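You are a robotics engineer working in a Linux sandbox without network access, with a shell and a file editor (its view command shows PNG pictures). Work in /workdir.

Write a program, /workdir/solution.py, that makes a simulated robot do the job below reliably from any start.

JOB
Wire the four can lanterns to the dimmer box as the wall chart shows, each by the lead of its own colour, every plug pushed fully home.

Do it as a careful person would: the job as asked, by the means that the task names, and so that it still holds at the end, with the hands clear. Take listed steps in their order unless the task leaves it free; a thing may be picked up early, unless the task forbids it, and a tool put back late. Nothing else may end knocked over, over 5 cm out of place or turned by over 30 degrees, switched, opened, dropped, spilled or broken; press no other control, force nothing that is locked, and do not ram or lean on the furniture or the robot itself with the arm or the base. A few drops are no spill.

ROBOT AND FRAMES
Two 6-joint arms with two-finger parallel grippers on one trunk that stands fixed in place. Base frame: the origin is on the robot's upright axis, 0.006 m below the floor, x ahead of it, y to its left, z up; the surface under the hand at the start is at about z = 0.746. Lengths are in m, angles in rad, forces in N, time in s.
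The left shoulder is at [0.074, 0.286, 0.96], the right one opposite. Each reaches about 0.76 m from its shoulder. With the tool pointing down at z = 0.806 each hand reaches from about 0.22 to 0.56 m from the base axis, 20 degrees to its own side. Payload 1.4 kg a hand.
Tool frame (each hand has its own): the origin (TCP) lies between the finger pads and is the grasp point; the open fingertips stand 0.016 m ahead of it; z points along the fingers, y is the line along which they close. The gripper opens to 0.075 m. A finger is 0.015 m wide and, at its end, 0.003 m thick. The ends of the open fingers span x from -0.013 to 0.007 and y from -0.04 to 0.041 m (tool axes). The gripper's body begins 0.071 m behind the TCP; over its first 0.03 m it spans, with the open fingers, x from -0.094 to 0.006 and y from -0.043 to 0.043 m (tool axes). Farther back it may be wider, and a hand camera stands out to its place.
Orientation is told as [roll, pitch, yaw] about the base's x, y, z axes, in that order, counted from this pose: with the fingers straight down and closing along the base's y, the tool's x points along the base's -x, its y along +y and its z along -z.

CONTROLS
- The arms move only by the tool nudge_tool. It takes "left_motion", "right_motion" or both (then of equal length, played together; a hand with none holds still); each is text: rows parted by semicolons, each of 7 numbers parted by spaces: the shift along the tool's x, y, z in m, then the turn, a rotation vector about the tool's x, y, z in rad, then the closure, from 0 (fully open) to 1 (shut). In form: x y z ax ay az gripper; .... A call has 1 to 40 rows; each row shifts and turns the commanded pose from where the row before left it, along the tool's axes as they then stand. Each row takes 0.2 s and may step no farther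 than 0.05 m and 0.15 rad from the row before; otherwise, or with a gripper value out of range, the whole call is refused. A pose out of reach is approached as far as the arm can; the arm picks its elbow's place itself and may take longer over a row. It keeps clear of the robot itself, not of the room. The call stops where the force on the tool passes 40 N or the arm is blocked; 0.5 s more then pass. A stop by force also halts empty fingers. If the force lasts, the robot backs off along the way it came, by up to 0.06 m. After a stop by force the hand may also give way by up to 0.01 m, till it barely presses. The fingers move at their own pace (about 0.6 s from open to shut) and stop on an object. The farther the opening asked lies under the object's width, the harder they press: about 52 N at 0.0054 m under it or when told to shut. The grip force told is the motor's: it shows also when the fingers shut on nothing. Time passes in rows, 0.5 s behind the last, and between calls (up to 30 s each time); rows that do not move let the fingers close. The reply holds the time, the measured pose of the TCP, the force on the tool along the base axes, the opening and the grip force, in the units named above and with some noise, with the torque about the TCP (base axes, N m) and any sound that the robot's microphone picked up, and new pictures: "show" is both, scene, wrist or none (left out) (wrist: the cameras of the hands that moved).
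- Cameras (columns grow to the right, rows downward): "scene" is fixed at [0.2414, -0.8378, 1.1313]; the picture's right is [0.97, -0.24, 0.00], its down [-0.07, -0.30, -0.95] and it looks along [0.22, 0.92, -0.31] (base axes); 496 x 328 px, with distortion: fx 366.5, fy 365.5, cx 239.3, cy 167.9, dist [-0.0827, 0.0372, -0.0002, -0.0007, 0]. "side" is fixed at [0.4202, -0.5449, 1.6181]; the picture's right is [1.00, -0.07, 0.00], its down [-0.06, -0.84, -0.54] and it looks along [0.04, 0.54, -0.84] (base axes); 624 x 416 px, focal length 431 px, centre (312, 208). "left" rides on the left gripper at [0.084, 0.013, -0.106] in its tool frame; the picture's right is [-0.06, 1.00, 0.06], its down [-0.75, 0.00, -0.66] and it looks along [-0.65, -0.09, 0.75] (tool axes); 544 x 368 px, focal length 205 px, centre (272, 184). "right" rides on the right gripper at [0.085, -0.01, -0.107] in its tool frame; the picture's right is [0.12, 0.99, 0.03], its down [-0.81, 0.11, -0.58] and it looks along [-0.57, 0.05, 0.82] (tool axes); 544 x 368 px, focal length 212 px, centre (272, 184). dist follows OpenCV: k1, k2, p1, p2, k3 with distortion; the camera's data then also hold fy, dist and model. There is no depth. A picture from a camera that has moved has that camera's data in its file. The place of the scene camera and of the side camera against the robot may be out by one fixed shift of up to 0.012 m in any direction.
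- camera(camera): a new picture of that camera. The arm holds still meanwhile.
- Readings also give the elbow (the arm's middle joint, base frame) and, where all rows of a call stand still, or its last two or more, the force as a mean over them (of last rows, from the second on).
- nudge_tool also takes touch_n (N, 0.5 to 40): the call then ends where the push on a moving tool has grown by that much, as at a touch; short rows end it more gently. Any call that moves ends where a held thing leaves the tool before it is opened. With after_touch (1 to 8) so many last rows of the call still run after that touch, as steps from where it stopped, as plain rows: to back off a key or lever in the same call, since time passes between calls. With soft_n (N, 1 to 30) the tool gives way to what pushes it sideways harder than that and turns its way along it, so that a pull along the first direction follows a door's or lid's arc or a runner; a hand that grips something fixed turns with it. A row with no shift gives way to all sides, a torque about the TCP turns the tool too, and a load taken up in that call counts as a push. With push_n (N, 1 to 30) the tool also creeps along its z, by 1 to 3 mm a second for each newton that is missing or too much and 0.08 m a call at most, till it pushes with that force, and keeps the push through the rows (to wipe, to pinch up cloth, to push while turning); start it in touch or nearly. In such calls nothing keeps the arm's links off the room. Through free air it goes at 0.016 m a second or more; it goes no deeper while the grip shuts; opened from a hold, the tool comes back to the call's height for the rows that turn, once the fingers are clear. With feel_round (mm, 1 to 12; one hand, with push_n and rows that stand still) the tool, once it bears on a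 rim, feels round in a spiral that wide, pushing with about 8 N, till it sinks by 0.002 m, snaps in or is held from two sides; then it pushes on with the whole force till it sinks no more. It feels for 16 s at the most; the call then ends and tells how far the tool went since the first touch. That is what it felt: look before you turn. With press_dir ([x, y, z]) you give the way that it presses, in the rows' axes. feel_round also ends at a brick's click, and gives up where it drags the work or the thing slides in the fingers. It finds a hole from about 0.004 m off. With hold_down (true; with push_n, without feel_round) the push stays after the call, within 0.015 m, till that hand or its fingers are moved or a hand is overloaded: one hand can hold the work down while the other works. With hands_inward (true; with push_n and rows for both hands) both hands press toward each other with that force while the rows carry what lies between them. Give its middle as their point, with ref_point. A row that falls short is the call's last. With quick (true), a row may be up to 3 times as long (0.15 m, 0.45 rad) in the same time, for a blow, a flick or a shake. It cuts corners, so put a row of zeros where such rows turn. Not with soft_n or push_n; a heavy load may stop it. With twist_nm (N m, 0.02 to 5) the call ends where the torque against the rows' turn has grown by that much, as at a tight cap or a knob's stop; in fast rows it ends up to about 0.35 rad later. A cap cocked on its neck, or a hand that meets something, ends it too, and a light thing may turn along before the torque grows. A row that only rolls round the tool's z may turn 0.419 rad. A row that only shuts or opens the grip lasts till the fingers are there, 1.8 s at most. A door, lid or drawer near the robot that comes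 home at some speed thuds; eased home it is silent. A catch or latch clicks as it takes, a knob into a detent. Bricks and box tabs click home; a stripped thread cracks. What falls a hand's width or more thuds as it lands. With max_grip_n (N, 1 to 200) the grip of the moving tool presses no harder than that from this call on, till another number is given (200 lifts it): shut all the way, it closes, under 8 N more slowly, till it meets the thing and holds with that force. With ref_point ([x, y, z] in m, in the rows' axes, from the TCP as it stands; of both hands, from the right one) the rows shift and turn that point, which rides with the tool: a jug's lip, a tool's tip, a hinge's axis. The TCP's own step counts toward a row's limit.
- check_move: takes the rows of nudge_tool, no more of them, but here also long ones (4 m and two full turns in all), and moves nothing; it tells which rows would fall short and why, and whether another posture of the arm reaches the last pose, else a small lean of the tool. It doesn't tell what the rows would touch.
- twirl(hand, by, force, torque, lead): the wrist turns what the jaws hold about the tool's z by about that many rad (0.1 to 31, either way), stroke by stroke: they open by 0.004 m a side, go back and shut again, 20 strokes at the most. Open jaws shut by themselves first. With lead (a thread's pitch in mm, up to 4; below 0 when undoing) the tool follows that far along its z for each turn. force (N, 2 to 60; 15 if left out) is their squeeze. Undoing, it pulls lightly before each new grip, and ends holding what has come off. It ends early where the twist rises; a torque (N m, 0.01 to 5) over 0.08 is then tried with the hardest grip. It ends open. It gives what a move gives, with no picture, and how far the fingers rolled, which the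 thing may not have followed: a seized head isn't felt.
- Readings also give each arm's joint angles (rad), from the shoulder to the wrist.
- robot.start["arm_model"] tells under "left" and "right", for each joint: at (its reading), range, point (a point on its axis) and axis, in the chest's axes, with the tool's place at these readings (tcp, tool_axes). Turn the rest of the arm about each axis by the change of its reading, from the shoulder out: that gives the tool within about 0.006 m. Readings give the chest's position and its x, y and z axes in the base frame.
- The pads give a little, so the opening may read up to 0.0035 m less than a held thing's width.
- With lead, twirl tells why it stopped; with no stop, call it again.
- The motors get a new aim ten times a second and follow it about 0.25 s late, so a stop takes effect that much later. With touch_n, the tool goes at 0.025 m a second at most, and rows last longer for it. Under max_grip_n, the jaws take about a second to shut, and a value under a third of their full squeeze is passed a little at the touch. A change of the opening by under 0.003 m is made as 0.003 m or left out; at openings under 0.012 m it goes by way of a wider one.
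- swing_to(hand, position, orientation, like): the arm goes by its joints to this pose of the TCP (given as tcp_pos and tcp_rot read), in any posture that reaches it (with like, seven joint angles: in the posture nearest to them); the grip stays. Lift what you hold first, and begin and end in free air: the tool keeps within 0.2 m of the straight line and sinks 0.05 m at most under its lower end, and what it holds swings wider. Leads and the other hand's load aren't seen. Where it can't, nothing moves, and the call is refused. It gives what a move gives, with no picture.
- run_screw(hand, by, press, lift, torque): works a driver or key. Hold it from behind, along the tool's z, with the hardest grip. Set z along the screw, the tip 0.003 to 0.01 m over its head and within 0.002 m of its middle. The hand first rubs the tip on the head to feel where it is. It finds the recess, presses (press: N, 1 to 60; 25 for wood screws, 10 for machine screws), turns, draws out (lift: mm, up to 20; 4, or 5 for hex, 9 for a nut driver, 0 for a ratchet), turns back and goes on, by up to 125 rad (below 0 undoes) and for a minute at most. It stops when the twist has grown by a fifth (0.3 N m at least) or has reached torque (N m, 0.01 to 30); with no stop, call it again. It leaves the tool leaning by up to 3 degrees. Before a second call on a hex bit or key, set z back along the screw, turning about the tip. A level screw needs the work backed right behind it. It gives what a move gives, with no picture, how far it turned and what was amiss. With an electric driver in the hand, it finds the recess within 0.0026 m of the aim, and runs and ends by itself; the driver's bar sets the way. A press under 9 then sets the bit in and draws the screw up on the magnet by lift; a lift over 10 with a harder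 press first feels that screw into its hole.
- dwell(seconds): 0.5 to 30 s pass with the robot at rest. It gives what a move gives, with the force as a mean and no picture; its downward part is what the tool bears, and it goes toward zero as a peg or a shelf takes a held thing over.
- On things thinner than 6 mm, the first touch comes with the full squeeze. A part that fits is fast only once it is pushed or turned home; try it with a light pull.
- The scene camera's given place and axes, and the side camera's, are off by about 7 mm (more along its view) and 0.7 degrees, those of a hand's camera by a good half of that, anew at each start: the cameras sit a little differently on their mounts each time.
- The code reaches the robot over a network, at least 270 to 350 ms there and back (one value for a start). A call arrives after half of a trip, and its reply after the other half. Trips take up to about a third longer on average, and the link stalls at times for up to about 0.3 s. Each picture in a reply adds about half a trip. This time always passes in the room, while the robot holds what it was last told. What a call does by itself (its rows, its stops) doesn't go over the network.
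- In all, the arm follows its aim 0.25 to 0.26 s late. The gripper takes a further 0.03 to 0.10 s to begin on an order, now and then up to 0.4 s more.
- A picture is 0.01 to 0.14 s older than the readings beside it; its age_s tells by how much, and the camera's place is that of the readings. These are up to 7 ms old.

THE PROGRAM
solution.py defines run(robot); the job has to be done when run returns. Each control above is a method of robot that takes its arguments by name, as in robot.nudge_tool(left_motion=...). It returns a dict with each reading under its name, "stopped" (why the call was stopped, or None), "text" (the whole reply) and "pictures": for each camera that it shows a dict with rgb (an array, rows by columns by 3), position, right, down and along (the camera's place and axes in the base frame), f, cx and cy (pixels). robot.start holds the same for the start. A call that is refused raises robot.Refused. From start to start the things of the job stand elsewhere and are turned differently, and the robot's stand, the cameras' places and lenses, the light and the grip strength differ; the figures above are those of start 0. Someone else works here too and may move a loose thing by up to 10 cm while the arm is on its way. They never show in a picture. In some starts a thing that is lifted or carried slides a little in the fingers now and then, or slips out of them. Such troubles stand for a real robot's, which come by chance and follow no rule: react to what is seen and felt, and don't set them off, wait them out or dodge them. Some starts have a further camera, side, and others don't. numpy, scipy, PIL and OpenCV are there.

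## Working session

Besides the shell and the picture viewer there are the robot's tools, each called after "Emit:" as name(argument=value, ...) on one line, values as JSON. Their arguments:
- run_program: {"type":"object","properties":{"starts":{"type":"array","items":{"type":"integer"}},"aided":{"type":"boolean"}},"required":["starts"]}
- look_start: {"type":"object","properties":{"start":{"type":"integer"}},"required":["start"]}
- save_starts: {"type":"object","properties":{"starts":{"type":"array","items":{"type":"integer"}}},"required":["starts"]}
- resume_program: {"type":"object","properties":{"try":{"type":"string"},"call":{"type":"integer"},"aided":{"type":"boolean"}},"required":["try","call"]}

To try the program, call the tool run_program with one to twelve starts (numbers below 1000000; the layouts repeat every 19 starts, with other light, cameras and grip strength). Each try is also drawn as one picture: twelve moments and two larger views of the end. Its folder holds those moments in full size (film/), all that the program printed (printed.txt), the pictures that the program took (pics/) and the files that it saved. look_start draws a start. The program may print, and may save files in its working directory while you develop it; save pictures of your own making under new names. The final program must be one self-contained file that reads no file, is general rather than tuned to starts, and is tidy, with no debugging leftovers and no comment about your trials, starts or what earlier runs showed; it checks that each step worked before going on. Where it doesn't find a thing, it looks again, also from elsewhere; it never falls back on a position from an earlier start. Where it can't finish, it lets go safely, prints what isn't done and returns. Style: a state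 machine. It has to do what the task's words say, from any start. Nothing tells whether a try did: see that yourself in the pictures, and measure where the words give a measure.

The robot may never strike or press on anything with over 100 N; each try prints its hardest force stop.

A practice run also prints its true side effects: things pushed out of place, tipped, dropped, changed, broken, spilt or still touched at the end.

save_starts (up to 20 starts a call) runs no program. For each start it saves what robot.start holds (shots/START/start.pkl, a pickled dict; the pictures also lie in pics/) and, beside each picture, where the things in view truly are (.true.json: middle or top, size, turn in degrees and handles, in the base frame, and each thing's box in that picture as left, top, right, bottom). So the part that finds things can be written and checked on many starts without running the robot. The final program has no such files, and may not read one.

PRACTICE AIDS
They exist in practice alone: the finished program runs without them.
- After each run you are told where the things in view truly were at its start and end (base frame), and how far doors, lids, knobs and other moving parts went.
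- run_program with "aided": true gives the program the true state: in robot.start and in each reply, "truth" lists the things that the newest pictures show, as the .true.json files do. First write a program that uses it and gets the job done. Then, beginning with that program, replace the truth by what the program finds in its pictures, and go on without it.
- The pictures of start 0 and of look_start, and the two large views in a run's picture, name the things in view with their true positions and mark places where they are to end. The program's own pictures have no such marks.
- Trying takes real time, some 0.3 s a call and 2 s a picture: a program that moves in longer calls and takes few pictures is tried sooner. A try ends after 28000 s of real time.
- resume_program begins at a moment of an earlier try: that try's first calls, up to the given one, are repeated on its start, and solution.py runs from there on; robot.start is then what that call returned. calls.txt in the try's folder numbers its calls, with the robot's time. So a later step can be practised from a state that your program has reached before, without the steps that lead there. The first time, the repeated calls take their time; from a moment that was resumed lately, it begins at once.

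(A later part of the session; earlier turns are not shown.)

```bash
cd /workdir; cat src/p6_planner.py
```

```text
# ---------------------------------------------------------------- free ways for the arms


class Router:
    """Finds ways for the arms that touch nothing."""

    def __init__(self, scene):
        self.scene = scene

    def slack(self, hand, q):
        return slack_of(q - self.scene.offsets[hand])

    def room(self, hand, q, opening, things, load=None, floor=-1.0):
        """How far the arm and its load keep from the things, a floor, the trunk and the other arm's rest."""
        room = 2 * (self.slack(hand, q) - 0.035)
        reached = room > 0
        if reached.any():
            q = q[reached]
            *hulls, forearm = arm_hulls(hand, q, opening, self.scene.mounts[hand])
            tool, read = forward(hand, q), forward(hand, q - self.scene.offsets[hand])
            points = np.concatenate(hulls + ([] if load is None else [apply(tool, load)]), 1)
            x, y, z = np.moveaxis(apply(read @ np.linalg.inv(tool), points), -1, 0)
            stand = corner_distance(x - 0.165, z - np.where(abs(y) < 0.19, 0.9, 1.0))
            gaps = [2 * stand, SIDE[hand] * y + 0.29, points[..., 2] - self.scene.table - floor]
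            points = np.concatenate([points, forearm], 1)
            low, high = points.min((0, 1)) - 0.14, points.max((0, 1)) + 0.14
            gaps += [one.distance(points) for one in things if ((low < one.place) & (one.place < high))[:2].all()]
            room[reached] = np.min([room[reached], *(gap.min(1) for gap in gaps)], 0)
        return room

    def ways_out(self, hand, q, room, wanted):
        """Joint angles in free air that a short, straight move reaches."""
        pose = forward(hand, q)
        backs = [0 * X] + [far * way for far in (0.04, 0.1, 0.17) for way in (unit(np.cross(Z, pose[:3, 1])), -X)]
        shifts = [back + up * Z for back in backs for up in (0, 0.025, 0.06, 0.11, 0.16, 0.22)]
        ends = inverse(hand, shift(shifts + [-0.04 * Z, 0.04 * X, 0.04 * X + 0.06 * Z]) @ pose)
        least = min(room(q[None], floor=-0.02)[0] - 0.001, wanted - 0.008)
        return [end for end in ends[room(ends) > wanted] if room(between(q, end, 0.01), floor=-0.02).min() > least]

    def route(self, hand, start, goal, opening, things, load=None, floor=0.025, tether=None):
        """Waypoints to the goal: out of the start, across, and in. A load stays low and near its tether."""
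        def room(q, floor=floor):
            return self.room(hand, q, opening, things, load, floor)

        def cost(waypoints):
            path = np.array([start, *waypoints, goal])
            places = place_of(forward(hand, path))
            strain = 0 if tether is None else (length(places - tether) - 0.4).clip(0).sum()
            return (length(np.diff(path, axis=0) * LEVERS).sum() + 20 * strain
                    + (load is not None) * 3 * places[:, 2].max())

        places = np.array(list(itertools.product((0.32, 0.42), np.arange(-0.3, 0.31, 0.15), (0.08, 0.24))))
        headings = np.arctan2(places[:, 1] - 0.3 * SIDE[hand], places[:, 0])
        vias, rooms = inverse(hand, tool_pose(places + self.scene.table * Z, headings, 0.7)), {}
        for wanted in (0.016, 0.008, 0.002):
            outs, ins = (self.ways_out(hand, q, room, wanted) for q in (start, goal))
            routes = [*itertools.product(outs, ins), *itertools.product(outs[::3], vias[room(vias) > wanted], ins[::3])]
            for waypoints in sorted(routes, key=cost):
                for a, b in itertools.pairwise(waypoints):
                    leg = a.tobytes() + b.tobytes()
                    if leg not in rooms:
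                        rooms[leg] = room(between(a, b, 0.015)).min()
                    if rooms[leg] < wanted - 0.002:
                        break
                else:
                    return [*waypoints, goal]
        raise Setback(f"there is no free way for the {hand} arm")


# ---------------------------------------------------------------- planning

PLUG_LEANS = np.array([0.78, 0.7, 0.86])  # leans at which the gripper clears the cans and its camera the table
SKEWS = (0.25, -0.25, 0.42, -0.42)
ROLLS = np.array([0, 0.25, -0.25, 0.5, -0.5, 0.75, -0.75])
APPROACH = ((-0.03, 0.048), (-0.016, 0.02), (-0.005, 0.007))  # the pin's tip ahead of and above the socket's mouth
TWIST = 0.15
HOVER = 0.055  # how high the hand stays over what it takes or lays
RELEASE = 0.022  # the opening at which it lets a plug go
LIFT = 0.035  # how high it lifts a lantern
CAN_APPROACH = shift(-0.075 * Z)
LEAD_SPAN = 0.355  # how far a lead reaches between its bends behind the two plugs


@dataclass
class Errand:
    """Taking a thing with a grip, the tool's pose in the thing's axes, and bringing it to a goal or a socket."""
    hand: str
    thing: Thing
    grip: np.ndarray
    opening: float
    cost: float
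    goal: np.ndarray = None
    socket: Socket = None
    roll: float = 0.0
    skew: float = 0.0  # by how much the shutting fingers turn the thing


def cheapest(errands):
    return min((one for one in errands if one and np.isfinite(one.cost)), key=lambda one: one.cost, default=None)


def dearer(errand, by, **changes):
    return errand and replace(errand, cost=errand.cost + by, **changes)


def crowding(room, wanted):
    """A cost that grows as the room shrinks below what is wanted."""
    return np.clip(1 - room / wanted, 0, None) ** 2


def raised(heights, poses):
    return shift(np.outer(heights, Z))[:, None] @ poses


def plug_grip(lean, heading=0.0):
    return tool_pose(-0.003 * X, heading, lean) @ shift(-0.012 * Z)


def plug_before(mouth, scale, ahead, above=0.0, roll=0.0):
    """The pose of a plug whose tip is so far ahead of and above a socket's mouth."""
    lift, advance = np.multiply.outer(above, Z), np.multiply.outer(ahead - Plug.TIP * scale, X)
    return shift(lift) @ mouth @ turn("x", roll) @ shift(advance)


class Planner(Router):
    """Chooses what to do next."""

    ANY_GRIPS = plug_grip(np.array([0.5, 0.2, 0.78, -0.1, -0.35])[:, None], np.array([0, np.pi])).reshape(-1, 4, 4)

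    def __init__(self, scene):
        super().__init__(scene)
        self.failures, self.lanes, self.hindrances, self.spans = Counter(), {}, {}, {}

    def next_errand(self):
        """The cheapest errand for any loose end; short leads come first, and a lead that is begun is finished."""
        scene = self.scene
        errand = self.rearranging() or cheapest(map(self.pressing, scene.shallow))
        begun = {socket.colour for socket in scene.seated}
        return errand or cheapest(dearer(self.forwarding(end), 2 * scene.span(end.colour) - 0.6 * (end.colour in begun))
                                  for end in scene.loose_ends())

    def forwarding(self, end):
        """The errand that brings a loose end to its socket, or else to where it can be taken for that."""
        best = None
        for way, extra in ((self.plugging, 0), (self.staging, 1.0), (self.dragging, 1.8))[2 * isinstance(end, Piece):]:
            if not best or best.cost > extra + 0.3:
                best = cheapest([best, dearer(way(end), extra)])
        return best

    # -- plugs

    def lead_room(self, colour, poses, opening):
        """How far the other leads keep from where the fingers close."""
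        x, y, _ = np.moveaxis(abs(apply(np.linalg.inv(poses), self.scene.other_leads(colour))), -1, 0)
        return corner_distance(x - 0.013, y - opening / 2).min(-1)

    def grasps(self, thing, grips, skews=()):
        """The ways in which a hand can take a plug or a lead from the table with one of these grips."""
        found = []
        for hand, (opening, skew) in itertools.product(HANDS, [(0.032, 0), (0.021, 0), *((0.034, one) for one in skews)]):
            pose = thing.pose @ turn("z", skew)
            free = self.lead_room(thing.colour, pose, opening)
            if free < -0.002:
                continue
            q = inverse(hand, raised((0, 0.025, HOVER), pose @ grips))
            room = self.room(hand, q, opening, self.scene.obstacles(thing)).min(0)
            cost = (crowding(room, 0.008) + 0.4 * crowding(self.slack(hand, q).min(0), 0.2) + crowding(free, 0.008)
                    + 0.1 * (opening < 0.03) + 2.5 * skew ** 2 + self.failures[thing.whereabouts, hand])
            found += [Errand(hand, thing, grips[i], opening, cost[i] + 0.03 * i, skew=skew)
                      for i in np.flatnonzero(room > 0.002)]
        return found

    def entering(self, mouth, hand, grip):
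        """For each roll, the joint angles with which this grip brings a plug home, and how awkward they are."""
        stops = [(*stop, 0) for stop in APPROACH] + [(-0.002, 0.03, 0), (Plug.PIN, 0, TWIST), (Plug.PIN, 0, -TWIST)]
        q = inverse(hand, np.array([plug_before(mouth, self.scene.scale, ahead, above, ROLLS + twist) @ grip
                                    for ahead, above, twist in stops]))
        pushing = q[-2:] + yielding(hand, q[-2:], 16 * (mouth[:3, 0] - Z), apply(np.linalg.inv(grip), Plug.TIP * X))
        cost = 0.5 * crowding(self.slack(hand, q).min(0), 0.4) + 0.6 * ROLLS ** 2
        return q, np.where(self.slack(hand, pushing).min(0) > 0.03, cost, np.inf)

    def entry(self, socket, hand, grip, plug=None):
        """The cost of bringing a plug home with this grip, and the best roll for it."""
        q, cost = self.entering(self.scene.socket_pose(socket), hand, grip)
        room = self.room(hand, q, RELEASE, self.scene.obstacles(socket, plug), floor=0).min(0)
        cost = np.where(room > 0.003, cost + crowding(room, 0.012), np.inf)
        return cost.min() + self.failures[socket, hand], ROLLS[cost.argmin()]

    def drawback(self, plug, socket):
        """The cost of using this plug for this socket: passing its other end, or laying its lead over loose plugs."""
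        scene, lead = self.scene, self.scene.lead_from(plug)
        onward = place_of(scene.socket_pose(socket._replace(on_box=not socket.on_box)) - scene.socket_pose(socket))
        crossed = len(scene.sockets_for(plug)) == 2 and (lead[-1] - lead[0]) @ onward < 0
        home = scene.plug_in(socket)
        curve = np.vstack([home.place, scene.drape(plug, home.pose)])
        gaps = [length((curve - one.place)[:, :2]).min() for one in scene.plugs if one.colour != plug.colour]
        return 1.5 * crossed + 3.5 * crowding(np.array(gaps), 0.07).sum()

    def plugging(self, plug):
        """The errand that takes this plug straight to one of its sockets."""
        grasps, errands = self.grasps(plug, plug_grip(PLUG_LEANS), SKEWS), []
        for socket in self.scene.sockets_for(plug):
            extra = self.drawback(plug, socket) + length(plug.place - place_of(self.scene.socket_pose(socket)))
            for errand in grasps:
                cost, roll = self.entry(socket, errand.hand, errand.grip, plug)
                errands.append(dearer(errand, cost + extra, socket=socket, roll=roll))
        return cheapest(errands)

    def pressing(self, socket):
        """The errand that takes a plug that sits short of home, to push it on."""
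        errands = []
        for hand, grip in itertools.product(HANDS, plug_grip(PLUG_LEANS)):
            cost, roll = self.entry(socket, hand, grip)
            plug = self.scene.plug_in(socket)
            plug.pose = plug.known @ turn("x", roll) @ shift(-self.scene.shallow[socket] * X)
            errands.append(Errand(hand, plug, grip, RELEASE, cost, socket=socket, roll=roll))
        return cheapest(one for one in errands if self.failures[socket, one.hand] < 1.5)

    def table_places(self):
        height = self.scene.table + Plug.REST
        return np.array(list(itertools.product(np.arange(0.24, 0.52, 0.02), np.arange(-0.44, 0.45, 0.02), [height])))

    def onward(self, plug, poses):
        """The cost of taking a plug to one of its sockets if it lay at about one of these poses."""
        scene, grip, best = self.scene, plug_grip(PLUG_LEANS[0]), np.inf
        for hand in HANDS:
            entry = min(min(3, self.entry(socket, hand, grip, plug)[0]) + self.drawback(plug, socket)
                        for socket in scene.sockets_for(plug))
            q = inverse(hand, poses @ grip)
            room = self.room(hand, q, 0.032, scene.obstacles(plug))
            cost = entry + crowding(room, 0.04) + 0.7 * crowding(self.slack(hand, q), 0.6)
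            best = np.minimum(best, np.where(room > 0.006, cost, np.inf))
        return best + 1.5 * crowding(self.lead_room(plug.colour, poses, 0.032), 0.025)

    def berths(self, plug):
        """Poses on the table in which the springy lead would let this plug lie, and their costs."""
        lead, places = self.scene.lead_from(plug), self.table_places()
        root, behind = (lead[:int(far / LEAD_STEP)][-1] for far in (0.13, 0.19))
        chord, tangent = ((way[..., :2] @ (1, 1j)) for way in (places - root, root - behind + 0.001 * plug.pose[:3, 0]))
        bend = np.angle(chord / tangent)
        goals = level(places, np.angle(chord) + 0.4 * bend)
        strain = (8 * (length(plug.place - root) - abs(chord)).clip(0) + 0.3 * bend ** 2
                  + 10 * (length(places - lead[-1]) - self.reach(plug.colour)).clip(0))
        far = length(places - plug.place)
        return goals, far + crowding(far, 0.04) + strain + self.onward(plug, goals @ turn("z", -0.3 * bend))

    def reach(self, colour):
        """How far a plug can be taken from the other end of its lead."""
        return 0.6 if sum(plug.colour == colour for plug in self.scene.plugs) == 2 else 0.39 * self.scene.scale

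    def carrying(self, grasps, goals, costs):
        """The cheapest errand that takes a thing by one of these grasps to one of these goals."""
        best = np.argsort(costs)[:np.isfinite(costs).sum()][:300]
        errands = []
        for errand in grasps if len(best) else ():
            q = inverse(errand.hand, raised((0, HOVER), goals[best] @ errand.grip))
            free = best[self.room(errand.hand, q, 0.032, self.scene.obstacles(errand.thing)).min(0) > 0.012]
            errands += [dearer(errand, costs[i], goal=goals[i], socket=None) for i in free[:1]]
        return cheapest(errands)

    def staging(self, plug):
        """The errand that lays a plug where a hand can take it for one of its sockets."""
        grasps = self.grasps(plug, self.ANY_GRIPS)
        return self.carrying(grasps, *self.berths(plug)) if grasps else None

    def dragging(self, end):
        """The errand that takes a lead near a loose end and draws that end, tail first, into the open."""
        scene, places, best = self.scene, self.table_places(), None
        pull = places - end.place
        goals = level(places, np.arctan2(-pull[:, 1], -pull[:, 0]))
        for piece, along in scene.pieces(end):
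            if best and best.cost < 6 * along:
                break
            grasps = [one for one in self.grasps(piece, self.ANY_GRIPS[[0, 1, 2, 3, 6, 7]]) if one.cost < 1.2]
            if grasps:
                trail = along + Plug.TAIL
                costs = (6 * along + 10 * (piece.place[2] - scene.table) + 3 * abs(length(pull) - trail - 0.08)
                         + 0.5 * self.onward(end, goals @ shift(trail * X)).clip(0, 4)
                         + 0.3 * wrap(heading_of(goals) - piece.heading) ** 2
                         + 20 * (length(places - scene.lead_from(end)[-1]) + trail - self.reach(end.colour)).clip(0))
                best = cheapest([best, self.carrying(grasps, goals, np.where(length(pull) > trail + 0.04, costs, np.inf))])
        return best

    # -- lanterns

    def lane(self, mouth):
        """For each hand and roll, the points that the arm takes up before a socket, and how awkward that is."""
        if mouth.tobytes() not in self.lanes:
            points, costs = [], []
            for hand in HANDS:
                q, cost = self.entering(mouth, hand, plug_grip(PLUG_LEANS[0]))
                q = q[[0, -2, -1]].swapaxes(0, 1)
                hulls = arm_hulls(hand, np.nan_to_num(q), RELEASE, self.scene.mounts[hand])
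                points.append(np.concatenate(hulls, 2).reshape(len(ROLLS), -1, 3))
                costs.append(np.where(self.room(hand, q, RELEASE, []).min(1) > 0.02, cost, np.inf))
            usable = np.isfinite(np.concatenate(costs))
            self.lanes[mouth.tobytes()] = np.float32(np.concatenate(points)[usable]), np.concatenate(costs)[usable]
        return self.lanes[mouth.tobytes()]

    def blockage(self, mouth, things):
        points, costs = self.lane(mouth)
        for thing in things:
            key = mouth.tobytes() + thing.pose.tobytes()
            if key not in self.hindrances:
                room = thing.distance(points).min(1) if length(thing.place - place_of(mouth)) < 0.3 else 1.0
                self.hindrances[key] = np.where(room > 0.006, 2 * crowding(room, 0.02), 2.5 - 10 * room)
            costs = costs + self.hindrances[key]
        return costs.min(initial=6)

    def trouble(self, scene):
        """How badly the things stand: sockets that no hand gets at, leads that are too short or pinned down."""
        blocked = sum(self.blockage(scene.socket_pose(socket), set(scene.standing) - {scene.holder(socket)})
                      for socket in scene.pending if socket.on_box or socket.colour in scene.lanterns)
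        short = sum(60 * max(0, scene.span(colour) - self.spans[colour]) for colour in scene.lanterns)
        leads = scene.other_leads(None)
        return blocked + short + 2.5 * sum(one.distance(leads).min() < -0.006 for one in scene.lanterns.values())

    def stands(self, lantern):
        """Free poses for a lantern within the part of the table that is in use, and their costs, cheapest first."""
        scene = self.scene
        steps = np.array([0, 0.015, 0.03, 0.045, 0.07, 0.1, 0.13, 0.165, 0.2, 0.24])
        moves = np.array(list(itertools.product(*[np.union1d(steps, -steps)] * 2, np.arange(-4, 5) * 0.42)))
        far, turned = length(moves[:, :2]), abs(moves[:, 2])
        poses = level(lantern.place * (1, 1, 0) + moves * (1, 1, 0) + scene.table * Z, lantern.heading + moves[:, 2])
        feet = apply(poses, lantern.footprint())
        used = np.vstack([apply(one.pose, one.footprint()) for one in scene.obstacles()])[:, :2]
        free = ((feet[..., :2] > used.min(0) - 0.02) & (feet[..., :2] < used.max(0) + (0.005, 0.02))).all((1, 2))
        for other in scene.obstacles(lantern):
            free &= other.distance(feet).min(1) > 0.018
        leads = scene.other_leads(None)
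        lying = leads[(leads[:, 2] < scene.table + 0.015) | (lantern.distance(leads) > 0.06)]
        free &= abs(apply(np.linalg.inv(poses), lying)[..., :2]).max(2).min(1) > Lantern.BASE[0] * scene.scale + 0.011
        costs = 0.8 + 4 * far + 0.3 * turned + 0.4 * ((far > 0.046) | (turned > 0.45)) + self.failures[lantern.colour]
        return sorted(zip(costs[free], poses[free]), key=lambda one: one[0])

    def lifting(self, lantern, goal):
        """The errand that takes a lantern round its can, just under the rim, and sets it on a goal."""
        grips = tool_pose((Lantern.HEIGHT * lantern.scale - 0.025) * Z, np.radians(np.arange(-180, 180, 15))[:, None],
                          np.array([0.8, 0.55, 1.0, 1.15])).reshape(-1, 4, 4)
        poses = np.array([pose for end in (lantern.pose, goal)
                          for pose in (end @ grips @ CAN_APPROACH, *raised((0, LIFT), end @ grips))])
        errands = []
        for hand in HANDS:
            q = inverse(hand, poses)
            room = self.room(hand, q, WIDEST, self.scene.obstacles(lantern)).min(0)
            slack = self.slack(hand, np.vstack([q, q + yielding(hand, q, Lantern.WEIGHT * Z)])).min(0)
            cost = np.where((room > 0.008) & (slack > 0.05), crowding(room, 0.03) + crowding(slack, 0.6), np.inf)
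            cost += 0.3 * abs(np.arccos(-grips[:, 2, 2]) - 0.8)
            errands.append(Errand(hand, lantern, grips[cost.argmin()], WIDEST, 0.4 * cost.min(), goal))
        return cheapest(errands)

    def rearranging(self):
        """The errand that sets a lantern aside, if that takes more trouble away than it makes."""
        scene, best = self.scene, None
        self.lanes, self.hindrances = {}, {}
        self.spans = {colour: max(LEAD_SPAN * scene.scale, 0 if scene.sockets_for(lantern) else scene.span(colour))
                      for colour, lantern in scene.lanterns.items()}
        least = self.trouble(scene)
        for colour, lantern in scene.lanterns.items():
            rest = self.trouble(scene.with_lantern(colour, None))
            for cost, pose in self.stands(lantern) if rest + 0.8 < least else ():
                if rest + cost > least:
                    break
                cost += self.trouble(scene.with_lantern(colour, pose))
                errand = dearer(self.lifting(lantern, pose), cost) if cost < least else None
                if errand and errand.cost < least:
                    best, least = errand, errand.cost
        return best
```

```bash
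cd /workdir; cat src/p3_things.py src/p5_arm.py
```

```text
# ---------------------------------------------------------------- the things on the table

ANYWHERE, NEARBY, UNMOVED = (0.02, 0.2), (0.004, 0.04), (0.0007, 0.007)  # how far a thing may be shifted and turned


@dataclass
class Sighting:
    """Points of a thing, each seen to lie on the line through a pixel across a normal."""
    view: View
    thing: object
    points: np.ndarray
    pixels: np.ndarray
    normals: np.ndarray
    noise: float
    missed: int = 0  # how many more should have been seen

    @classmethod
    def of_points(cls, view, thing, points, pixels, noise, missed=0):
        return cls(view, thing, np.repeat(np.reshape(points, (-1, 3)), 2, 0),
                   np.repeat(np.reshape(pixels, (-1, 2)), 2, 0), np.tile(np.eye(2), (len(points), 1)), noise, 2 * missed)

    def errors(self):
        seen = self.view.project(apply(self.thing.frame, self.points))
        return np.nan_to_num(((self.pixels - seen) * self.normals).sum(1))


def agreement(sightings, thing):
    """How many of the thing's points were seen where its model has them, and how many were looked for."""
    own = [s for s in sightings if s.thing is thing]
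    return sum((abs(s.errors()) < 1.8).sum() for s in own), sum(len(s.points) + s.missed for s in own)


def block_edges(half):
    """Points along the edges of a block, and for each the normals of the two faces that meet there."""
    points, normals = [], []
    for k, i, j in itertools.product(range(3), (-1, 1), (-1, 1)):
        along, first, second = np.roll(np.eye(3), -k, 0) * [[1], [i], [j]]
        for part in (-0.7, -0.25, 0.25, 0.7):
            points.append((along * part + first + second) * half)
            normals.append((first, second))
    return np.array(points), np.array(normals)


class Thing:
    """A rigid thing. Its x is the way that a plug is pushed in, its z is up; sizes are those at scale 1."""

    SOLIDS = ()  # upright prisms: half depth, half width, radius added all round, bottom, top
    REST = 0.0  # the height of its origin over the table
    GIVE = (0.0007, 0.008)  # how far its height and its tilt may differ from lying flat
    WIDTHS = (0, 0)  # between what openings the fingers stop on it
    SQUEEZE = 200  # how hard they may press it

    def __init__(self, colour, pose, scale):
        self.colour, self.pose, self.scale = colour, pose, scale
        self.known, self.leeway = None, ANYWHERE  # its pose as earlier pictures had it, and how sure that is
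        self.rest, self.up = self.REST * scale, Z

    def __str__(self):
        return f"{self.colour} {type(self).__name__.lower()}"

    @property
    def place(self):
        return place_of(self.pose)

    @property
    def heading(self):
        return heading_of(self.pose)

    @property
    def frame(self):
        return self.pose @ np.diag([self.scale] * 3 + [1])

    @property
    def whereabouts(self):
        return self.colour, *np.round(self.place[:2] / 0.04)

    def footprint(self, margin=0.0):
        """Points all round its foot, in its own axes."""
        depth, width = np.multiply(self.SOLIDS[0][:2], self.scale) + margin
        corners = [(depth * i, width * j, 0) for i, j in ((1, 1), (1, -1), (-1, -1), (-1, 1), (1, 1))]
        return np.vstack([np.linspace(a, b, 6, endpoint=False) for a, b in itertools.pairwise(corners)])

    def expect(self, leeway):
        self.known, self.leeway = self.pose, leeway

    def socket(self, number):
        return self.pose @ shift(self.marks(number)[0].middle * self.scale)

    def hulls(self):
        round_about = np.exp(1j * (np.arange(16) + 0.5) * np.pi / 8)
        return [apply(self.frame, [(np.sign(a.real) * dx + r * a.real, np.sign(a.imag) * dy + r * a.imag, z)
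                                   for a in round_about for z in (bottom, top)])
                for dx, dy, r, bottom, top in self.SOLIDS]

    def distance(self, points):
        local = apply(np.linalg.inv(self.frame), points)
        x, y, z = abs(local[..., 0]), abs(local[..., 1]), local[..., 2]
        least = np.inf
        for dx, dy, r, _, top in self.SOLIDS:
            least = np.minimum(least, corner_distance(corner_distance(x - dx, y - dy) - r, z - top))
        return least * self.scale

    def doubt(self, table):
        """The shift and turn to where it would be expected without pictures, and how sure each of them is."""
        known = self.pose if self.known is None else self.known
        (slide, swing), (sink, tilt) = self.leeway, self.GIVE
        return ([*(place_of(known) - self.place)[:2], table + self.rest - self.place[2],
                 *np.cross(self.pose[:3, 2], self.up)[:2], wrap(heading_of(known) - self.heading)],
                [slide, slide, sink, tilt, tilt, swing])

    def mark_sightings(self, view, marks, reach, hidden):
        points, pixels, missed = [], [], 0
        covered = widen(hidden, 4)
        for mark in marks:
            pixel, likeness = view.find_mark(mark, self.frame, reach, hidden)
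            middle, normal = apply(self.frame, mark.middle), self.pose[:3, :3] @ np.cross(mark.across, mark.up)
            if likeness > 0.72:
                points.append(mark.middle)
                pixels.append(pixel)
            elif unit(view.eye - middle) @ normal > max(0.45, 1.6 * length(view.eye - middle)):
                missed += view.inside(view.project(middle), 20) and sample(covered, view.project(middle[None]))[0] == 0
        return [Sighting.of_points(view, self, points, pixels, 0.3, missed)]

    def edge_sightings(self, view, points, outward, reach, hidden, dark=False):
        world = apply(self.frame, points)
        start, normals = view.project(world), view.edge_normals(world, outward @ self.pose[:3, :3].T)
        sought = view.inside(start) & (sample(hidden, start) < 0.5)
        if not sought.any():
            return []
        span = np.clip(reach * view.focal / view.depth(world).mean(), 3, 30)
        found, pixels = (view.find_dark_edges(start, normals, span) if dark
                         else view.find_colour_edges(self.colour, start, normals, span))
        sought &= ~found | (sample(hidden, pixels + 2 * normals) < 0.5) & view.inside(pixels)
        found &= sought
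        missed = 0 if dark else (sought & ~found).sum()
        return [Sighting(view, self, points[found], pixels[found], normals[found], 0.6, missed)]

    def outline(self, view, half, rounding, middle=0):
        """Points on the outline of a block with rounded edges, and the way outward at each."""
        points, normals = block_edges(half - rounding)
        facing = np.einsum("ijk,ik->ij", normals, apply(np.linalg.inv(self.frame), view.eye) - middle - points)
        outward, seen = unit(np.einsum("ij,ijk->ik", abs(facing[:, ::-1]), normals)), facing.prod(1) < 0
        return (middle + points + outward * rounding)[seen], outward[seen]


def corner_distance(a, b):
    """The signed distance from a corner, given those from its two faces."""
    return np.where((a > 0) & (b > 0), np.sqrt(a * a + b * b), np.maximum(a, b))


class Can(Thing):
    """A lantern as long as it is not known which way it faces."""

    RADIUS, HEIGHT, PAINT = 0.0306, 0.167, (0.0632, 0.1637)
    SOLIDS = ((0.041, 0.041, 0, 0, 0.061), (0, 0, 0.0315, 0.061, HEIGHT))

    def sightings(self, view, reach, hidden):
        x, y, _ = apply(np.linalg.inv(self.frame), view.eye)
        edge = np.arccos(min(0.99, self.RADIUS / np.hypot(x, y)))
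        low, high = self.PAINT
        spots = [(side * edge, z, 0) for side in (-1, 1) for z in np.linspace(low + 0.01, high - 0.01, 7)]
        spots += [(a * edge, z, up) for z, up in ((low, -1), (high, 1)) for a in np.linspace(-0.6, 0.6, 5)]
        angle, height, up = np.array(spots).T[..., None]
        radial = np.cos(angle + np.arctan2(y, x)) * X + np.sin(angle + np.arctan2(y, x)) * Y
        return self.edge_sightings(view, radial * self.RADIUS + height * Z, np.where(up, up * Z, radial), reach, hidden)


class Lantern(Can):
    BASE, WEIGHT = np.array([0.041, 0.041, 0.029]), 10.5
    WIDTHS, SQUEEZE = (0.05, 0.068), 30
    RING = Mark(np.array([-0.041, 0, 0.0385]), -Y, Z, 0.016,
                lambda u, v: 0.5 + 0.5 * (disc(0.0118, u, v) - disc(0.0063, u, v) - disc(0.003, u, v)))

    def marks(self, _):
        return [self.RING]

    def sightings(self, view, reach, hidden):
        points, outward = self.outline(view, self.BASE, 0.002, 0.032 * Z)
        upper, covered = points[:, 2] > 0.015, hidden | widen(view.coloured | view.cover(self.hulls()[1:]), 2)
        return (super().sightings(view, reach, hidden)
                + self.edge_sightings(view, points[upper], outward[upper], reach, covered, dark=True)
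                + self.mark_sightings(view, [self.RING], reach, hidden | widen(view.coloured, 1)))


class Box(Thing):
    HEIGHT, PITCH = 0.077, 0.03655
    SOLIDS = ((0.048, 0.082, 0, 0, HEIGHT),)
    GIVE = (0.0015, 0.02)

    def marks(self, number):
        """An outlet's hole, the digit over it and the digit on the top."""
        y = (2.5 - number) * self.PITCH
        return [Mark(np.array([-0.048, y, 0.0383]), -Y, Z, 0.008, lambda u, v: 1 - disc(0.003, u, v)),
                Mark(np.array([-0.048, y, 0.0614]), -Y, Z, 0.012,
                     lambda u, v: digit_print(number, u / 0.0196, v / 0.0196)),
                Mark(np.array([-0.0289, y, self.HEIGHT]), -Y, X, 0.0155,
                     lambda u, v: digit_print(number, u / 0.0238, v / 0.0238))]

    def sightings(self, view, reach, hidden):
        marks = [mark for number in STROKES for mark in self.marks(number)]
        return self.mark_sightings(view, marks, reach, hidden | widen(view.coloured, 1))


class Plug(Thing):
    HALF, ROUNDING = np.array([0.0128, 0.0059, 0.0059]), 0.0012
    TIP, TAIL, PIN = 0.0228, 0.0228, 0.009
    SOLIDS = ((TAIL, 0.006, 0, -0.006, 0.006),)
    REST = 0.006
    GIVE = (0.0008, 0.05)
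    WIDTHS = (0.008, 0.0135)

    @property
    def end(self):
        """Where its lead ends."""
        return apply(self.frame, -self.TAIL * X)

    def sightings(self, view, reach, hidden):
        return self.edge_sightings(view, *self.outline(view, self.HALF, self.ROUNDING), reach, hidden)


class Piece(Thing):
    """A short piece of a lead. Its origin is as high as a plug's, so that the same grips fit."""

    SOLIDS = ((0.01, 0.002, 0, -0.006, 0),)
    REST = Plug.REST
    WIDTHS, SQUEEZE = (0.0006, 0.0048), 15

    def __init__(self, colour, pose, scale, end):
        super().__init__(colour, pose, scale)
        self.end = end
# ---------------------------------------------------------------- the arms

STIFFNESS = np.array([80, 80, 80, 13, 10, 10.0])  # N m a rad
SAG = np.array([0, 2, 3.6, 1.8, 0, 0]) / 1000  # by how much each joint sinks under its aim
FRICTION = np.array([5.5, 1, 1, 9, 11.3, 10.5]) / 1000  # by how much each joint trails its aim
REACH_FRICTION = np.array([0, 58, 50, 83, 0, 0]) / 1000  # and how much more for each m that it holds the hand out
LEVERS = np.array([0.5, 0.4, 0.4, 0.25, 0.25, 0.25])  # about how far the hand moves for a rad of each joint
WIDEST = 0.075


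def between(start, goal, stride):
    """Evenly spaced joint angles from after the start up to the goal."""
    return np.linspace(start, goal, 2 + int(length((goal - start) * LEVERS) / stride))[1:]


def yielding(hand, q, force, point=(0, 0, 0)):
    """By how much the aim must lie beyond the joints for a point in the tool's axes to press with a force."""
    slopes = jacobian(hand, q, apply(forward(hand, q), point))[..., :3]
    return np.einsum("...jk,...k->...j", slopes, force) / STIFFNESS


class Arm:
    """Drives one arm by its true joint angles, allowing for its soft joints and their friction."""

    def __init__(self, robot, hand, scene):
        self.robot, self.hand, self.scene = robot, hand, scene
        self.closure, self.squeeze, self.weight, self.snapped = 0.0, 200, 0.0, False
        self.take(robot.start)
        self.command = self.readings

    def take(self, reply):
        pose = shift(reply[f"{self.hand}_tcp_pos"])
        pose[:3, :3] = Rotation.from_euler("xyz", reply[f"{self.hand}_tcp_rot"]).as_matrix()
        self.readings = inverse(self.hand, pose @ FINGERS_DOWN)
        if np.isnan(self.readings).any():
            self.readings = np.delete(reply[f"{self.hand}_joint angles"], 2)
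        self.opening = reply[f"{self.hand}_width"]
        self.force = np.array(reply[f"{self.hand}_wrist_force"])
        self.snapped |= "snap" in str(reply.get("heard"))

    @property
    def q(self):
        return self.readings + self.scene.offsets[self.hand]

    @property
    def aim(self):
        return self.command + self.scene.offsets[self.hand]

    @property
    def tool(self):
        return forward(self.hand, self.q)

    def reset_aim(self):
        """Gives the arm an absolute aim, so that the rows after it start from a known pose."""
        pose = forward(self.hand, self.readings)
        angles = Rotation.from_matrix((pose @ FINGERS_DOWN)[:3, :3]).as_euler("xyz")
        try:
            reply = self.robot.swing_to(hand=self.hand, position=place_of(pose).tolist(), orientation=angles.tolist())
        except self.robot.Refused:
            return
        self.command = self.readings
        self.take(reply)

    def drive(self, aims):
        """Leads the aim through these joint angles, a row for each, and lets the arm come to rest."""
        path = [self.command]
        for command in np.clip(aims - self.scene.offsets[self.hand], JOINT_LOW + 0.004, JOINT_HIGH - 0.004):
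            step = np.linalg.inv(forward(self.hand, path[-1])) @ forward(self.hand, command)
            rows = 1 + int(max(length(place_of(step)) / 0.046, length(rotation_of(step)) / 0.14))
            path.extend(np.linspace(path[-1], command, rows + 1)[1:])
        poses = forward(self.hand, np.array(path + path[-1:]))
        rows = [" ".join(f"{value:.6f}" for value in (*place_of(step), *rotation_of(step), self.closure))
                for step in np.linalg.inv(poses[:-1]) @ poses[1:]]
        self.command = path[-1]
        for first in range(0, len(rows), 40):
            motion = {f"{self.hand}_motion": ";".join(rows[first:first + 40])}
            reply = self.robot.nudge_tool(**motion, show="none", max_grip_n=self.squeeze)
            self.take(reply)
            if reply["stopped"] or "out of reach" in reply["text"]:
                self.command = self.readings
                raise Setback(f"the {self.hand} arm stopped: {reply['stopped'] or 'it could not go that far'}")

    def ease_into(self, aims):
        self.drive([*between(self.aim, aims[0], 0.012), *aims[1:]])

    def load(self, q):
        """By how much the aim must lie beyond the joints to hold up the arm and what it carries."""
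        return yielding(self.hand, q, self.weight * Z) - SAG

    def friction(self, q):
        tool, pivots, _ = chain(self.hand, q)
        reach = length((apply(tool, (-0.044, 0, -0.12)) - pivots)[:, :2])
        return FRICTION + REACH_FRICTION * reach + 0.15 * abs(yielding(self.hand, q, self.weight * Z))

    def bear(self, weight):
        """Takes up this weight where the hand is, and lets off any other push."""
        self.weight = weight
        self.ease_into([self.q + self.load(self.q)])

    def follow(self, waypoints, stride, wary=False):
        """Moves through the waypoints, slowing at the end. If wary, it checks on the way that it is not held back."""
        path = np.vstack([self.q] + [between(a, b, stride) for a, b in itertools.pairwise([self.q, *waypoints])])
        if length((path[-1] - path[-2]) * LEVERS) > 0.008:
            path = np.vstack([path[:-1], path[-1] + np.outer((0.3, 0), path[-2] - path[-1])])
        aims, ways = [], ((self.aim - self.q - self.load(self.q)) / self.friction(self.q)).clip(-1, 1)
        for before, q in itertools.pairwise(path):
            ways = np.where(abs(q - before) > 0.002 / len(path), np.sign(q - before), ways)
            aims.append(q + self.load(q) + ways * self.friction(q))
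        for rows in np.array_split(np.arange(len(aims)), 1 + wary * (len(aims) // 5)):
            self.drive(np.array(aims)[rows])
            if wary and length(place_of(self.tool - forward(self.hand, path[rows[-1] + 1]))) > 0.013:
                raise Setback(f"something holds the {self.hand} hand back")

    def solve(self, pose):
        q = inverse(self.hand, pose)
        if slack_of(q - self.scene.offsets[self.hand]).min() < -0.08:
            raise Setback(f"the {self.hand} arm does not reach that far")
        return q

    def move(self, *poses, stride=0.015):
        self.follow(self.solve(np.array(poses)), stride)

    def press(self, poses, point, forces):
        """Goes through the poses, a row for each, while a point in the tool's axes presses with these forces."""
        q = self.solve(poses)
        ways = (np.diff(q, axis=0, prepend=q[:1]) * len(q) / 0.02).clip(-1, 1)
        self.ease_into(q - SAG + yielding(self.hand, q, forces, point) + 0.75 * ways * self.friction(q[0]))

    def set_fingers(self, opening, squeeze=200):
        self.closure, self.squeeze = 1 - opening / WIDEST, squeeze
        self.drive([self.aim])
```

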